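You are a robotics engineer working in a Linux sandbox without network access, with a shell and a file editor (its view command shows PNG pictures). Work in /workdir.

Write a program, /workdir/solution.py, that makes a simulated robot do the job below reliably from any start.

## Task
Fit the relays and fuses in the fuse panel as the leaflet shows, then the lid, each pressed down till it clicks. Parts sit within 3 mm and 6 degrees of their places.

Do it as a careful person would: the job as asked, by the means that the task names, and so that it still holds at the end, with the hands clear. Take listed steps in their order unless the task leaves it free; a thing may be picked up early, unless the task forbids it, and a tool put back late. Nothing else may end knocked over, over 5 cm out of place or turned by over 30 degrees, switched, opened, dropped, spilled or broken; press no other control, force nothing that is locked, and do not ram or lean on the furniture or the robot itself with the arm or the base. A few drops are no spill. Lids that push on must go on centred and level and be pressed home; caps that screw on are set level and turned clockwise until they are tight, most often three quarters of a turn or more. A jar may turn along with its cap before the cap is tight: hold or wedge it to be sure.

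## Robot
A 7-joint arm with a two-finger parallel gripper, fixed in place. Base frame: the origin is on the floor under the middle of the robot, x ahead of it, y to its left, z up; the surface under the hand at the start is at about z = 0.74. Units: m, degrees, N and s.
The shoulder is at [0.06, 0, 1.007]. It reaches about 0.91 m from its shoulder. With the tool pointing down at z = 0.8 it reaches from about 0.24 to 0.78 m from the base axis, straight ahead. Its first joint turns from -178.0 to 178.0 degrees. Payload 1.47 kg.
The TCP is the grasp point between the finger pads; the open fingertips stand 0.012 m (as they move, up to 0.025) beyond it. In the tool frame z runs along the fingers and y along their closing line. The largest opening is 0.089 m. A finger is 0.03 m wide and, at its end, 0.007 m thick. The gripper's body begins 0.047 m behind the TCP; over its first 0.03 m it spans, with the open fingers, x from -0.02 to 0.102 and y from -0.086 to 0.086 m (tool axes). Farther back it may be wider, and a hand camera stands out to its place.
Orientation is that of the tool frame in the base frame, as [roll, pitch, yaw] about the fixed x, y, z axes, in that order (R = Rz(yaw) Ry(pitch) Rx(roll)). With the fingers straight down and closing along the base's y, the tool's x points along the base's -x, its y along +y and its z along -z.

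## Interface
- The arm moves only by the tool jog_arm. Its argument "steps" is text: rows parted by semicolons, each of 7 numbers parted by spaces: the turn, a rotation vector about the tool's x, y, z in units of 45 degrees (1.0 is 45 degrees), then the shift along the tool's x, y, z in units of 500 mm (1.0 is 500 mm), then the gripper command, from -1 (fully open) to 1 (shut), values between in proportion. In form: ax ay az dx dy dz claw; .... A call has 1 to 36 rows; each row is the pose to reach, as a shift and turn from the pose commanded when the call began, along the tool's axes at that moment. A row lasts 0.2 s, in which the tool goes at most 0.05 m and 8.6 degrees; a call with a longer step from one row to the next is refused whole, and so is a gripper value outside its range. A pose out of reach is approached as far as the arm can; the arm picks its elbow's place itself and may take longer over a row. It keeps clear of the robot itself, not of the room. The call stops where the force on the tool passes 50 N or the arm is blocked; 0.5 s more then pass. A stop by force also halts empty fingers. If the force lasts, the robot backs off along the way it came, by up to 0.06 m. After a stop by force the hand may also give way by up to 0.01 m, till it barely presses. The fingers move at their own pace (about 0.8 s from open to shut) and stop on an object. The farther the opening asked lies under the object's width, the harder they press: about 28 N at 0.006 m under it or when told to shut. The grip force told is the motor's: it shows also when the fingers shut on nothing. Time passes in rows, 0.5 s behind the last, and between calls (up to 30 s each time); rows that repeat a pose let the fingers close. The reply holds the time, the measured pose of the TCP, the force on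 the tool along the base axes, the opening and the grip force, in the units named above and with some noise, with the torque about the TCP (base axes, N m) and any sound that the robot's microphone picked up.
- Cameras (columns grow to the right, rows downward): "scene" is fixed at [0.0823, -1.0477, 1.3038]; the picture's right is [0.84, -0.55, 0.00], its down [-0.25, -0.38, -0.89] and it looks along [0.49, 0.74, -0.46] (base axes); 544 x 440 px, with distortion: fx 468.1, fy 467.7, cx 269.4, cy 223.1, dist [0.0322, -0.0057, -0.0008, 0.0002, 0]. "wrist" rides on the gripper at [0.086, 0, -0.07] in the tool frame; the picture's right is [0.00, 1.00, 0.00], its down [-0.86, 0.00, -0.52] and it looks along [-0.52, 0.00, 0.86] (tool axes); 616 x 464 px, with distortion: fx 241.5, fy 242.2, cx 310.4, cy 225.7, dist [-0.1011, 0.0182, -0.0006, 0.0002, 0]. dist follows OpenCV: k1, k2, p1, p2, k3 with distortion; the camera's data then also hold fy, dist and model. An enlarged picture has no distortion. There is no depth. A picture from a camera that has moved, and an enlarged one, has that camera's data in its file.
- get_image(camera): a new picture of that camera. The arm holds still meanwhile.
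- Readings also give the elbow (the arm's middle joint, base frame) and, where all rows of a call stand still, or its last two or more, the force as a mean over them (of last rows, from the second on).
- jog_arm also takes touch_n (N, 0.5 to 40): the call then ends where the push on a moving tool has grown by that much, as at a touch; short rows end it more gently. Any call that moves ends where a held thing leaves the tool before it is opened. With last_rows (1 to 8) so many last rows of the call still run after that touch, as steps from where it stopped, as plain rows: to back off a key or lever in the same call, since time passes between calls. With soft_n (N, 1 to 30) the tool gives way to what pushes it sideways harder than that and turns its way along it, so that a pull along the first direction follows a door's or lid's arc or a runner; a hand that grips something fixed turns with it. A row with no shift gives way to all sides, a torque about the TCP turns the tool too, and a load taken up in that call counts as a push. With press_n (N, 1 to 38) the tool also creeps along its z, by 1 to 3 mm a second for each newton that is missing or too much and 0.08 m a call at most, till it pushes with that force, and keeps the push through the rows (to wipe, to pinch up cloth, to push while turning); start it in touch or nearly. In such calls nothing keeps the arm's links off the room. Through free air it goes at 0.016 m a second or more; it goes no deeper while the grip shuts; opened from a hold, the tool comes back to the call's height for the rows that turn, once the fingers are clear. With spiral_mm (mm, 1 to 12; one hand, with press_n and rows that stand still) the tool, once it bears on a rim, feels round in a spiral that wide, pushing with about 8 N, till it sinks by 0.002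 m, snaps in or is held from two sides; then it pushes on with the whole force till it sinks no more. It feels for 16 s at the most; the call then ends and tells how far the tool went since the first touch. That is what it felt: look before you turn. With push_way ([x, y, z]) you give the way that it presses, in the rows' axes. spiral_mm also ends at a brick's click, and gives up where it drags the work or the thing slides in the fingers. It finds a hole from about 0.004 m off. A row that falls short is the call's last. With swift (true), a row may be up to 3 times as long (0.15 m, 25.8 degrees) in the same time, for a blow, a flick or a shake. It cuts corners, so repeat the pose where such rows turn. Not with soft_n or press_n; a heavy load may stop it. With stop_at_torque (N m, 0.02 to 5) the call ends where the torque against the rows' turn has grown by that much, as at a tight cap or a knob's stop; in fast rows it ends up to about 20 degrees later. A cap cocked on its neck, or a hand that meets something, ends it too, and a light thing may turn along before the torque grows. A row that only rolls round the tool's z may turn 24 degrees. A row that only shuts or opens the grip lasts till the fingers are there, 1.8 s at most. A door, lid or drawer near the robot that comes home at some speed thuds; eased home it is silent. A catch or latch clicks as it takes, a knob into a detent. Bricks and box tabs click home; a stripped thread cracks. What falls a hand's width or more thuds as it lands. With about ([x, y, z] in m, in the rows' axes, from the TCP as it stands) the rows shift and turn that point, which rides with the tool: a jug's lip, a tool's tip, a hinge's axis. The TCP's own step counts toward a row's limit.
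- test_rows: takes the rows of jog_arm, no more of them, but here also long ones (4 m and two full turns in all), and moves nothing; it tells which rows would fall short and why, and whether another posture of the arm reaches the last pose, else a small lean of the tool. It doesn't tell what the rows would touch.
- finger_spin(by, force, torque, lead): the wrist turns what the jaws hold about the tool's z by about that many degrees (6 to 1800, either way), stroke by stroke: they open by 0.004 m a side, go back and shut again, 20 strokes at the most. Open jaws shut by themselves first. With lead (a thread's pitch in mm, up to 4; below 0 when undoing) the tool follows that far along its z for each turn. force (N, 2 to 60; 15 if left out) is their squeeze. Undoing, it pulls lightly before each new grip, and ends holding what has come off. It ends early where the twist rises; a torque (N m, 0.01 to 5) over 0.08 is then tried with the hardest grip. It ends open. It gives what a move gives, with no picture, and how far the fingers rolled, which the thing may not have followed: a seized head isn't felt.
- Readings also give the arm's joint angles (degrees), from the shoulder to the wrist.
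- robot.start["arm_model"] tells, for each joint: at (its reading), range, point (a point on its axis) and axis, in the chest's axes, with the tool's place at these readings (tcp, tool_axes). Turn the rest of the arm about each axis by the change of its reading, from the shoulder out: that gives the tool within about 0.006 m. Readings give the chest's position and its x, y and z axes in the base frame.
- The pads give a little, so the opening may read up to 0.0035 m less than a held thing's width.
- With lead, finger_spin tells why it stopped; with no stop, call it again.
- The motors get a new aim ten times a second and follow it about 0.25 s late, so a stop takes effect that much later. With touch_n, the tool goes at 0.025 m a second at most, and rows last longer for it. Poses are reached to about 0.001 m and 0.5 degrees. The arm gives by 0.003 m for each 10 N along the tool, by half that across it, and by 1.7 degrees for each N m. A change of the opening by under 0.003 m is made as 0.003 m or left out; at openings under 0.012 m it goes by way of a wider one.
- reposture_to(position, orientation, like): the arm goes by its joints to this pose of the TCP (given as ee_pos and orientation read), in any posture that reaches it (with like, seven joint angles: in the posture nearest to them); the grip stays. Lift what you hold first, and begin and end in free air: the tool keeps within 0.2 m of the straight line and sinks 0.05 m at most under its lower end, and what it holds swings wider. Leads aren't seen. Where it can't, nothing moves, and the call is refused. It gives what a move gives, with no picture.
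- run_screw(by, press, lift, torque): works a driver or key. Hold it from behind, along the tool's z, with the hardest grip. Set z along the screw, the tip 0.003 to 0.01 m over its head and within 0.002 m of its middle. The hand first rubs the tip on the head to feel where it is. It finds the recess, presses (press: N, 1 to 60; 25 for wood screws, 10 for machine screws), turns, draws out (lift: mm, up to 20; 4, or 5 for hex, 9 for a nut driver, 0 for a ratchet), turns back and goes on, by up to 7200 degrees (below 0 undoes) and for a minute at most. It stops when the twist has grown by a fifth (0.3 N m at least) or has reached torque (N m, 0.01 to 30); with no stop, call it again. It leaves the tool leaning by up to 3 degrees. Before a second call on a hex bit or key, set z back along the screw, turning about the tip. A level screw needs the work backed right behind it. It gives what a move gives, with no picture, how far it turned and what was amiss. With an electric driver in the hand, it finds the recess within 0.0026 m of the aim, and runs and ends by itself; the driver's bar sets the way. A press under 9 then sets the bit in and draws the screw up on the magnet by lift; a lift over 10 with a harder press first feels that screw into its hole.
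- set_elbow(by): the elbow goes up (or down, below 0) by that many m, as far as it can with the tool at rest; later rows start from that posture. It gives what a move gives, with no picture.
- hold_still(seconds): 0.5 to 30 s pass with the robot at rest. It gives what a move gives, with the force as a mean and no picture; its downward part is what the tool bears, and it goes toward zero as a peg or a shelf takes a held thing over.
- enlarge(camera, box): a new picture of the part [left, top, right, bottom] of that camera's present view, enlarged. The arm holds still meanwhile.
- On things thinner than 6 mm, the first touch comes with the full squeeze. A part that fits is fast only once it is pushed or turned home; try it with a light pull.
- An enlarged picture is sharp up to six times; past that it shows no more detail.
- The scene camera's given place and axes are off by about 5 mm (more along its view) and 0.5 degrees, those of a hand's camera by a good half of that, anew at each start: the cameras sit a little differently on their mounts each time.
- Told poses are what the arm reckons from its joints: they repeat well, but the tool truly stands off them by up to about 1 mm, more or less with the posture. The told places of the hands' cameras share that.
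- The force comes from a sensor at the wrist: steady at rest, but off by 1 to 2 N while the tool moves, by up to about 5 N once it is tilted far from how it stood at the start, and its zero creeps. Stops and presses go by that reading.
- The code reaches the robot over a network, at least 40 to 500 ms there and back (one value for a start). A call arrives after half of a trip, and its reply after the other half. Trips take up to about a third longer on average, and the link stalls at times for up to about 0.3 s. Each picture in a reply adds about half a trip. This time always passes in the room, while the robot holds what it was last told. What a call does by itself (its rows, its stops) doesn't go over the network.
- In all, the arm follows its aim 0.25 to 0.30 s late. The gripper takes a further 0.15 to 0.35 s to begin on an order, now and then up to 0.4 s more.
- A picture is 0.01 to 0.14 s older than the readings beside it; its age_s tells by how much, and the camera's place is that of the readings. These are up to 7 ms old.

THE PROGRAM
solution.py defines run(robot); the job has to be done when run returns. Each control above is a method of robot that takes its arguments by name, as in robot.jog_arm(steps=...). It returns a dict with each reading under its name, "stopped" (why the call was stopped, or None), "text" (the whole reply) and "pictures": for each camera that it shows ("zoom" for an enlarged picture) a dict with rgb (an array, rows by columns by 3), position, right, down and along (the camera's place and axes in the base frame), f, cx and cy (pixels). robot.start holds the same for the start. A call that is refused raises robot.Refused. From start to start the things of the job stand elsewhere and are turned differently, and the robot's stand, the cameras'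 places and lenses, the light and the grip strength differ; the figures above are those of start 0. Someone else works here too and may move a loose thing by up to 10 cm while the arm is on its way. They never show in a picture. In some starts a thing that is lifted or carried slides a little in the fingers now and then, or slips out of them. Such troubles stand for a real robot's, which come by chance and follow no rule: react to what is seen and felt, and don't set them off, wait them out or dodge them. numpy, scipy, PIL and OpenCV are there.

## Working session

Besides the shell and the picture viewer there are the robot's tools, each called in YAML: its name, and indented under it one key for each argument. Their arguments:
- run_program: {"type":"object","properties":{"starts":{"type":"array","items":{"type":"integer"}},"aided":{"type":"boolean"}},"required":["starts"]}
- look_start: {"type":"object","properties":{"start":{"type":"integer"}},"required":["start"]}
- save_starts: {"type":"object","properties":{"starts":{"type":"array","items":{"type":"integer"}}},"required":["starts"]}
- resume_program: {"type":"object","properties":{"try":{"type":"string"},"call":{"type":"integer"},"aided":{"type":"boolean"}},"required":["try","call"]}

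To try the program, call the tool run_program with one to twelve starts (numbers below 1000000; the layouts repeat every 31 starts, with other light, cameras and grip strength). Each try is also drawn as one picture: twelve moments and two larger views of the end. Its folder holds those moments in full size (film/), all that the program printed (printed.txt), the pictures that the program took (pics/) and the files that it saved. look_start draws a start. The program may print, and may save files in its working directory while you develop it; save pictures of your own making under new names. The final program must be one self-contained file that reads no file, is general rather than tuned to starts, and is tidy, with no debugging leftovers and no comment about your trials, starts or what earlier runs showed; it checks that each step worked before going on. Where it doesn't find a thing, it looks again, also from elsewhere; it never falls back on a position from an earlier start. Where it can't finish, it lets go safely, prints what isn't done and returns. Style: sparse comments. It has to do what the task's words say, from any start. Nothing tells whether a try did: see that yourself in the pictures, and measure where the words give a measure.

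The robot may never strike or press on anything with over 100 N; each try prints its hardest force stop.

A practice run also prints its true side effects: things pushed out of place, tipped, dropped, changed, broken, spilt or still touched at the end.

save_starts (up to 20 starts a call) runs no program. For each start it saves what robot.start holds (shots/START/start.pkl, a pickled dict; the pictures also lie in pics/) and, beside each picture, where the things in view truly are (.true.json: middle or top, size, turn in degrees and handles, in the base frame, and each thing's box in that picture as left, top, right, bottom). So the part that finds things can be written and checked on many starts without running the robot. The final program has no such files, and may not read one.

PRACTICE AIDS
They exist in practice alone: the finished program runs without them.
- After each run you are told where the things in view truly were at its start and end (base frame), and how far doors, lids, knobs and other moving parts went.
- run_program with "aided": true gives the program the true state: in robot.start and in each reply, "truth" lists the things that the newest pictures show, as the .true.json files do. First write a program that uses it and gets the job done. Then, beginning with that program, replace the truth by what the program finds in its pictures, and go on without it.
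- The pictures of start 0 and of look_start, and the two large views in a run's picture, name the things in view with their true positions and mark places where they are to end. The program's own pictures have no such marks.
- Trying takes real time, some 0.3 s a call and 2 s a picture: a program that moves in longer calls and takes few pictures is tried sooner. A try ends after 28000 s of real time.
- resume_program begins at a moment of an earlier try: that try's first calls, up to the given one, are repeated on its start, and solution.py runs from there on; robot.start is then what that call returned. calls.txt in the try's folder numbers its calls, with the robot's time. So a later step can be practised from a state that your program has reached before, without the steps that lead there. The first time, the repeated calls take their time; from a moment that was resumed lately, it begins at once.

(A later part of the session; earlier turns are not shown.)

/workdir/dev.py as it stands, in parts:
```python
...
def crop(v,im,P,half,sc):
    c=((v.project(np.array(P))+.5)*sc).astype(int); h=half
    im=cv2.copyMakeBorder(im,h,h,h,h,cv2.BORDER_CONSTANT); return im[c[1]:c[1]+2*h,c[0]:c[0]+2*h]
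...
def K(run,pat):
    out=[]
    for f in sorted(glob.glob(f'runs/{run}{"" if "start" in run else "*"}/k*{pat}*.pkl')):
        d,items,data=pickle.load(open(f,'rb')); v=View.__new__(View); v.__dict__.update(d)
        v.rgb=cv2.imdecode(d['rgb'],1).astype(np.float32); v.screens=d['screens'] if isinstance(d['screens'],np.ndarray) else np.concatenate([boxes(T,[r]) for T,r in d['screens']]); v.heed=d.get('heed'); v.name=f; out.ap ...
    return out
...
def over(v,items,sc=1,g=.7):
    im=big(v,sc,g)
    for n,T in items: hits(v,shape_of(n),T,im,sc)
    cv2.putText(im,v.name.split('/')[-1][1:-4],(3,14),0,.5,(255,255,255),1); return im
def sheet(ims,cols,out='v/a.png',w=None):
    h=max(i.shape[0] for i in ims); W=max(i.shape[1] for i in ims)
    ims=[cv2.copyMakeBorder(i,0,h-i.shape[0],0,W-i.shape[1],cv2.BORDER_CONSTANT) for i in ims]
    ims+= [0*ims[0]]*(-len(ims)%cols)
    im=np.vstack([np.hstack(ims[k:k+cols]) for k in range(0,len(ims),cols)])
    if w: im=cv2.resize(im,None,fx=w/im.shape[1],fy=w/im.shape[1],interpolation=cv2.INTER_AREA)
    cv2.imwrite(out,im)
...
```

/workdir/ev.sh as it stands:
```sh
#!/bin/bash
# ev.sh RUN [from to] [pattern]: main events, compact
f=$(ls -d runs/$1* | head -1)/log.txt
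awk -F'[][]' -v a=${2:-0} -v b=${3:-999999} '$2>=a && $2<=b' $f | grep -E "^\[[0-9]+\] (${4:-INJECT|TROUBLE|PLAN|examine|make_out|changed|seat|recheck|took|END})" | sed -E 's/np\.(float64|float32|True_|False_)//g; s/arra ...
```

```bash
cd /workdir; W=180 ./ev.sh 026_start7 100 1350 'INJECT|TROUBLE|PLAN|make_out|changed|seat' | sed 's/TRUE/\n      TRUE/' | head -90;  grep -c . runs/026_start7/log.txt; grep "heights" runs/026_start7/log.txt | head -5 | cut -c1-150; grep -E "stopped.*(force|50)" runs/026_start7/log.txt | grep -v TOUCH | head -5 | cut -c1-200
```

```text
[110] PLAN black stand [ 375 -265 753 68 -71 -70]
[130] PLAN black seat [ 433 -249 751 0. 0. -14]
[140] INJECT high black relay [-21 -8.35 31 0.36 0.1 -0.16]
[142] TROUBLE the black relay has slipped out
[151] changed [578 -61 805 ] 1.22
[151] changed [578 -91 763 ] 0.44
[151] make_out [578 -61 805 ] [(23, 'black', (0.48), (1.0)), (23, 'black', (0.48), (1.0)), (23, 'black', (0.48), (1.0))] (((355), (0.03), (0.29), (1.30)), '
      TRUE black [ 1.1 0.4 -0.
[151] make_out [578 -91 763 ] [] []
[157] changed [578 -61 805 ] 1.21
[157] changed [548 -61 772 ] 0.44
[157] make_out [578 -61 805 ] [(-2, 'black', (0.49), (1.0)), (-2, 'black', (0.49), (1.0)), (-2, 'black', (0.49), (1.0))] (((10), (0.10), (0.19), (1.64)), '
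      TRUE black [ 1.1 0.3 -0.4
[157] make_out [548 -61 772 ] [] []
[225] make_out [ 672 -129 756] [] []
[231] make_out [669 -90 756] [] []
[307] make_out [ 225 -876 756] [(-91, 'purple', (0.19), (0.95)), (-92, 'purple', (0.19), (0.95)), (-102, 'purple', (0.18), (0.59))] (((204), (0.35), (0.57), (1.26)), '
      TRUE purple [
[318] make_out [ 189 -318 756] [(-51, 'white', (0.22), (0.94)), (-62, 'white', (0.2), (0.81)), (-64, 'black', (0.19), (0.88))] (((30), (0.08), (1.12), (0.97)), '
      TRUE white [218 -56
[326] changed [578 -61 805 ] 1.22
[326] changed [578 -91 769 ] 0.44
[326] make_out [578 -61 805 ] [(24, 'black', (0.48), (1.0)), (24, 'black', (0.48), (1.0)), (24, 'black', (0.48), (1.0))] (((356), (0.07), (0.28), (1.42)), '
      TRUE black [ 1. 0.1 -0.1
[326] make_out [578 -91 769 ] [] []
[453] make_out [ 405 -348 756] [] []
[463] make_out [636 648 756] [] []
[534] make_out [399 216 756] [(-42, 'white', (0.26), (0.9)), (-51, 'white', (0.29), (0.0)), (-59, 'white', (0.29), (1.0))] (((213), (0.06), (1.16), (1.02)), '
      TRUE yellow [36 -8.1 -
[543] make_out [ 672 -129 756] [] []
[543] PLAN black stand [740 -14 753 86 -28 -27]
[564] PLAN black seat [ 434 -249 751 0. 0. -14]
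[594] seat black relay True -1.7
[601] TROUBLE no black relay is to be seen
[679] make_out [525 -63 756] [] []
[686] make_out [ 678 -129 756] [(-49, 'black', (0.22), (0.78)), (-78, 'black', (0.22), (0.24))] (((32), (0.08), (0.73), (0.89)), '
      TRUE black [-48 170 25] tilt 0 vs 39')
[775] make_out [531 -75 756] [(17, 'black', (0.44), (-0.96)), (-8, 'black', (0.37), (0.97))] (((36), (0.10), (0.27), (1.05)), '
      TRUE black [-1.9 3.5 -3.5] tilt 180 vs 164')
[784] make_out [ 252 -831 756] [(-46, 'black', (0.21), (0.88)), (-56, 'black', (0.13), (0.96)), (-71, 'black', (0.1), (0.99))] (((206), (0.23), (0.70), (1.05)), '
      TRUE purple [128 3
[891] make_out [531 -72 756] [(-8, 'black', (0.37), (0.97)), (-16, 'black', (0.35), (0.93)), (-39, 'black', (0.28), (0.87))] (((344), (0.03), (0.49), (0.96)), '
      TRUE black [-4.7 -1.
[897] make_out [ 672 -129 756] [] []
[919] PLAN black lay [509 -69 766 178 20 0.17]
[938] PLAN black stand [ 419 -253 756 -11 89 11]
[957] PLAN black seat [ 433 -249 751 -0. -0. -104]
[969] INJECT high black relay [ 6.97 -52 32 -0.2 0.1 -0.06]
[971] TROUBLE the black relay has slipped out
[981] changed [ 610 -137 775 ] 1.18
[981] changed [ 601 -107 805 ] 0.74
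[981] make_out [ 610 -137 775 ] [(189, 'black', (0.77), (-0.03)), (83, 'black', (0.57), (-0.15)), (27, 'black', (0.47), (-0.01))] (((355), (0.03), (0.47), (1.01)), '
      TRUE black [ 1.
[981] PLAN black lay [ 605 -125 793 -12 -122 119]
[997] PLAN black stand [ 420 -252 754 61 80 79]
[1015] PLAN black seat [ 433 -249 751 0. 0. -14]
[1048] seat black relay True -1.8
[1055] PLAN flasher seat [ 528 -369 756 0.33 0.01 -0.38]
[1066] INJECT high flasher relay [ -43 -273 7.12 -0.19 -0.2 0.14]
[1068] TROUBLE the flasher relay has slipped out
[1087] changed [ 615 -337 814] 1.12
[1087] changed [ 628 -364 826] 0.30
[1087] make_out [ 615 -337 814] [(-48, 'flasher', (0.27), (0.49)), (-58, 'flasher', (0.26), (-0.2)), (-67, 'flasher', (0.24), (-0.04))] (((259), (0.01), (0.85), (1.62)), '
      TRUE flas
[1089] make_out [ 628 -364 826] [(-76, 'flasher', (0.14), (0.86)), (-92, 'flasher', (0.18), (0.99)), (-93, 'flasher', (0.21), (0.67))] (((198), (0.01), (0.88), (1.50)), '
      TRUE flash
[1125] make_out [ 600 -315 754] [(191, 'flasher', (0.79), (-0.03)), (190, 'flasher', (0.78), (-0.03)), (190, 'flasher', (0.78), (-0.03))] (((217), (0.04), (1.43), (3.69)), '
      TRUE fl
[1125] PLAN flasher lay [ 585 -309 754 116 -23 113]
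[1148] make_out [ 436 -249 754] [(189, 'flasher', (0.8), (-0.04)), (189, 'flasher', (0.8), (-0.04)), (178, 'flasher', (0.78), (-0.04))] (((121), (0.01), (1.13), (3.61)), '
      TRUE flas
[1148] PLAN flasher lay [ 419 -253 754 -121 -16 -116]
[1172] make_out [ 434 -249 753] [(195, 'flasher', (0.81), (-0.04)), (195, 'flasher', (0.81), (-0.04)), (195, 'flasher', (0.81), (-0.04))] (((208), (0.03), (1.31), (3.17)), '
      TRUE fl
[1172] PLAN flasher lay [ 418 -253 754 -12 91 11]
[1195] make_out [ 434 -249 753] [(189, 'flasher', (0.8), (-0.04)), (188, 'flasher', (0.8), (-0.04)), (188, 'flasher', (0.8), (-0.04))] (((152), (0.01), (1.15), (3.60)), '
      TRUE flash
[1195] PLAN flasher lay [ 418 -253 754 -121 -16 -116]
[1218] make_out [ 434 -249 753] [(187, 'flasher', (0.8), (-0.04)), (186, 'flasher', (0.79), (-0.04)), (186, 'flasher', (0.79), (-0.04))] (((158), (0.01), (1.07), (3.69)), '
      TRUE fla
[1218] PLAN flasher lay [ 418 -253 754 -11 91 10]
[1241] make_out [ 434 -249 754] [(193, 'flasher', (0.81), (-0.04)), (176, 'flasher', (0.77), (-0.04)), (175, 'flasher', (0.77), (-0.04))] (((228), (0.02), (1.30), (3.19)), '
      TRUE fl
[1241] PLAN flasher lay [ 418 -254 754 -121 -16 -116]
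[1258] PLAN flasher stand [ 419 -252 753 -119 -14 -119]
[1276] PLAN flasher seat [ 433 -249 751 0. 0. 75]
[1307] seat flasher relay True -1.7
[1315] PLAN purple stand [ 395 -452 753 49 -93 -93]
[1338] PLAN purple seat [ 433 -249 751 0. 0. -14]
[1348] INJECT high purple relay [-100 48 32 -0.01 0.1 0.04]
3327
[119] heights [32. 32. 32. 32. 32. 32. 32. 32. 32. 32. 32. 32.]
[136] heights [32. 44. 56. 56. 56. 56. 56.]
[138] heights [56. 56.]
[552] heights [50. 56. 56. 56. 56. 35. 32. 32. 32.]
[570] heights [32. 44. 56. 56. 56. 56. 56.]
[116]     [ 359.4 -265.8  767.6] F [-0.3  0.1  1.3] w 0.0414 stopped in row 5: the force on the tool changed by as much a
[128]     [ 436.9 -235.9  768.1] F [-2.1 -0.4 -0.5] w 0.0281 stopped in row 4: the force on the tool changed by as much a
[549]     [731.  -27.9 767.5] F [-0.2 -1.2  0.6] w 0.0425 stopped in row 5: the force on the tool changed by as much a
[562]     [ 438.1 -236.1  767.4] F [-2.  -1.7 -0.8] w 0.0281 stopped in row 4: the force on the tool changed by as much a
[577]     [631.9  32.6 817.1] F [ 0.4 -1.1 -1. ] w 0.0281 stopped in row 5: the force on the tool changed by as much a
```

```bash
cd /workdir && W=150 ./ev.sh 026_start7 1348 2480 'INJECT|TROUBLE|PLAN|make_out|changed|seat|took' | sed -E 's/\(\(\(.*TRUE/TRUE/' | head -100; grep -E "passed|over 50|blocked" runs/026_start7/log.txt | head -5 | cut -c1-200
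```

```text
[1348] INJECT high purple relay [-100 48 32 -0.01 0.1 0.04]
[1350] TROUBLE the purple relay has slipped out
[1364] changed [524 -55 757 ] 1.30
[1364] changed [527 -25 790 ] 0.74
[1364] make_out [524 -55 757 ] [(213, 'purple', (0.85), (-0.01)), (212, 'purple', (0.85), (-0.01)), (212, 'purple', (0.85), (-0.01))] (((263), (0.49),
[1364] PLAN purple lay [522 -55 754 84 -39 -39]
[1372] took purple relay 28 27 [ 0.25 0.58 0.55 0.35 -0.09 -0.07]
[1386] PLAN purple stand [ 419 -253 754 61 80 79 ]
[1394] took purple relay 28 27 [ 0.18 -0.13 0.02 -0.37 0.03 0.18]
[1405] PLAN purple seat [ 433 -249 751 0. 0. -14]
[1412] took purple relay 28 27 [ 0.31 0.56 -0.31 -0.38 0.23 0.24]
[1438] seat purple relay True -1.6
[1445] PLAN white stand [ 404 -358 754 89 6.35 6.79]
[1454] took white relay 28 27 [ 0.11 0.33 0.56 0.24 -0.04 -0.02]
[1465] PLAN white seat [ 433 -249 751 0. 0. 135]
[1471] took white relay 28 27 [ 0.56 0.36 -0.03 -0.19 -0.14 -0.23]
[1476] INJECT high white relay [ 27 -45 62 0. 0.23 179]
[1478] TROUBLE the white relay has slipped out
[1489] changed [ 595 -149 772 ] 1.13
[1489] changed [ 592 -119 799 ] 0.68
[1489] make_out [ 595 -149 772 ] [] []
[1489] make_out [ 592 -119 799 ] [(198, 'white', (0.89), (0.0)), (172, 'white', (0.81), (0.0)), (161, 'white', (0.8), (-0.01))] (((190), (0.07), (2.19
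[1489] PLAN white lay [ 592 -152 793 -69 68 69]
[1494] took white relay 38 27 [-0.17 -0.55 -0.12 0.24 0.34 0.16]
[1504] PLAN white stand [ 425 -252 754 -119 -15 -119]
[1512] took white relay 28 27 [ 0.18 -0.27 0.55 -0.15 -0.18 0.06]
[1523] PLAN white seat [ 434 -249 751 -0. -0. -134]
[1528] took white relay 28 27 [-0.31 -0.57 -0.95 -0.08 -0.17 0.38]
[1554] seat white relay True -1.6
[1561] PLAN yellow stand [422 32 744 81 45 45]
[1568] took yellow fuse 28 27 [ 0.5 -0.04 0.29 0.31 0.13 -0.18]
[1579] PLAN yellow seat [549 255 756 0. 0. 179]
[1585] took yellow fuse 28 27 [-0.55 -0.26 -0.29 -0.04 0.04 0.01]
[1590] INJECT high yellow fuse [ -48 195 9.81 -0. 0.22 -179]
[1592] TROUBLE the yellow fuse has slipped out
[1606] changed [557 82 754 ] 0.94
[1606] changed [527 85 745 ] 0.45
[1606] make_out [557 82 754 ] [(116, 'yellow', (0.85), (0.0)), (116, 'yellow', (0.85), (0.0)), (116, 'yellow', (0.85), (0.0))] (((48), (0.70), (1.51),
[1606] PLAN yellow stand [492 6.46 744 79 -50 -50]
[1615] took yellow fuse 21 0.1 [-0.31 0.45 0.63 0.15 -0.06 -0.19]
[1617] TROUBLE the yellow fuse was not gripped
[1634] changed [554 79 760 ] 0.96
[1634] changed [524 76 754 ] 0.71
[1634] make_out [524 76 754 ] [(-10, 'orange', (0.48), (-0.13)), (-12, 'orange', (0.47), (-0.09)), (-12, 'orange', (0.47), (-0.12))] (((28), (0.02), (
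[1642] changed [ 585 -395 826] 0.14
[1642] make_out [ 585 -395 826] [] []
[1668] PLAN yellow stand [552 83 745 -89 10 -8.43]
[1675] took yellow fuse 28 27 [ 0.05 0.73 -0.1 -0.2 -0.26 0.05]
[1688] PLAN yellow seat [549 255 756 0. 0. -0.15]
[1694] took yellow fuse 28 27 [-0.13 0.22 -0.04 -0.03 -0.08 -0.28]
[1710] seat yellow fuse True -1.89
[1719] PLAN yellow stand [505 65 744 77 -53 -53]
[1727] took yellow fuse 28 27 [-0.41 -0.4 0.85 0.37 -0.05 -0.09]
[1738] PLAN yellow seat [549 255 756 0. 0. 179]
[1744] took yellow fuse 28 27 [ 0.43 0.16 -0.17 0.17 -0.06 -0.14]
[1749] INJECT high yellow fuse [-50 -17 33 0.47 -0.37 179]
[1751] TROUBLE the yellow fuse has slipped out
[1760] changed [524 -70 769 ] 0.73
[1760] changed [524 -40 769 ] 0.26
[1760] make_out [524 -70 769 ] [(-36, 'yellow', (0.28), (0.45)), (-39, 'yellow', (0.22), (0.72)), (-63, 'yellow', (0.19), (0.54))] (((48), (0.78), (1.
[1762] make_out [524 -40 769 ] [(-60, 'yellow', (0.19), (0.36)), (-63, 'yellow', (0.25), (0.94)), (-68, 'red', (0.24), (0.81))] (((42), (0.37), (0.48)
[1770] changed [524 -70 766 ] 0.72
[1770] changed [524 -40 781 ] 0.27
[1770] make_out [524 -70 766 ] [(-10, 'yellow', (0.37), (0.13)), (-19, 'yellow', (0.35), (0.35)), (-30, 'yellow', (0.32), (-0.05))] (((48), (0.78), (1
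[1772] make_out [524 -40 781 ] [] []
[1782] changed [ 585 -395 826] 0.14
[1782] make_out [ 585 -395 826] [] []
[1808] make_out [495 -68 744] [(202, 'yellow', (0.93), (-0.22)), (202, 'yellow', (0.93), (-0.22)), (202, 'yellow', (0.93), (-0.22))] (((47), (0.68), (
[1808] PLAN yellow lay [452 206 744 77 -54 -53]
[1815] took yellow fuse 28 27 [ 0.78 -0.08 -0.45 0.3 -0.15 -0.02]
[1827] PLAN yellow stand [449 188 744 21 116 115 ]
[1834] took yellow fuse 28 26 [ 0.21 -0.09 0.63 -0.01 0.1 -0.31]
[1844] PLAN yellow seat [549 255 756 0. 0. 179]
[1850] took yellow fuse 28 27 [ 0.26 -0.24 -0.36 0.27 0.04 0.01]
[1880] seat yellow fuse False -3.5
[1887] PLAN yellow lay [489 -78 749 -98 33 -26]
[1894] took yellow fuse 28 27 [ 0.39 0.04 0.63 0.09 -0.1 -0.3 ]
[1906] PLAN yellow stand [467 18 744 39 102 102]
[1913] took yellow fuse 28 27 [-0.03 -0.11 -0.43 -0.17 0.14 -0.18]
[1923] PLAN yellow seat [549 255 756 0. 0. 179]
[1929] took yellow fuse 28 27 [-0.64 -0.95 -0.75 -0.34 -0.05 -0.25]
[1934] INJECT high yellow fuse [ 14 -21 57 -0.16 0.24 179]
[1936] TROUBLE the yellow fuse has slipped out
[1945] changed [599 -92 778 ] 1.20
[1945] changed [ 598 -122 751 ] 0.55
[1945] make_out [599 -92 778 ] [(152, 'yellow', (0.85), (0.01)), (152, 'yellow', (0.85), (0.01)), (152, 'yellow', (0.85), (0.01))] (((49), (0.92), (1.
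[1945] PLAN yellow drag [ 599 -99 783 -12 -116 -116]
[1965] changed [ 526 -118 754 ] 1.02
[1965] changed [524 -88 784 ] 0.60
[1965] make_out [ 526 -118 754 ] [(68, 'yellow', (0.66), (-0.01)), (33, 'yellow', (0.55), (0.04)), (7, 'yellow', (0.44), (-0.05))] (((44), (0.33), (0.
[1965] PLAN yellow move [ 523 -130 754 -62 73 61]
[1973] took yellow fuse 34 27 [ 0.47 -0.56 -0.1 0.06 0.2 0.1 ]
[1983] PLAN yellow move [ 430 -243 754 -59 74 60]
[1990] took yellow fuse 8.9 27 [-0.11 -0.18 0.22 -0.47 -0.01 0.32]
[2000] PLAN yellow move [ 433 -249 754 127 0.14 -127]
[2007] took yellow fuse 8.9 27 [-0.44 -0.32 0.06 0.02 0.39 0.06]
[2023] make_out [ 419 -249 754] [(177, 'yellow', (0.95), (0.0)), (177, 'yellow', (0.95), (0.0)), (176, 'yellow', (0.95), (0.0))] (((49), (0.80), (1.24
[2023] PLAN yellow move [ 434 -249 754 -0.32 -89 -0.02]
[2030] took yellow fuse 8.9 27 [-0.46 -0.22 0.03 -0.01 -0.21 -0.05]
[2040] PLAN yellow move [ 432 -249 754 0.42 -90 0.08]
[1045]     [631.  -49.7 825.1] F [-1.9 -0.9 26.5] w 0 heard: snap stopped in row 6: the force on the tool passed its limit at 
```

```bash
cd /workdir && python3 - <<'E'
from dev import *
ims=[]
for n in ('0151','0775','1148'):
    for v,it,d in K('026_start7',n+'_study')[:3]:
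        im=over(v,it,2); 
        if n=='0151': im=crop(v,im,np.array([.583,-.058,.8]),150,2); im=cv2.resize(im,None,fx=1.6,fy=1.6)
        else: im=crop(v,im,d['spot'],330,2); im=cv2.resize(im,(480,480))
        ims.append(im)
sheet(ims,3)
E
```

```text
(no output)
```

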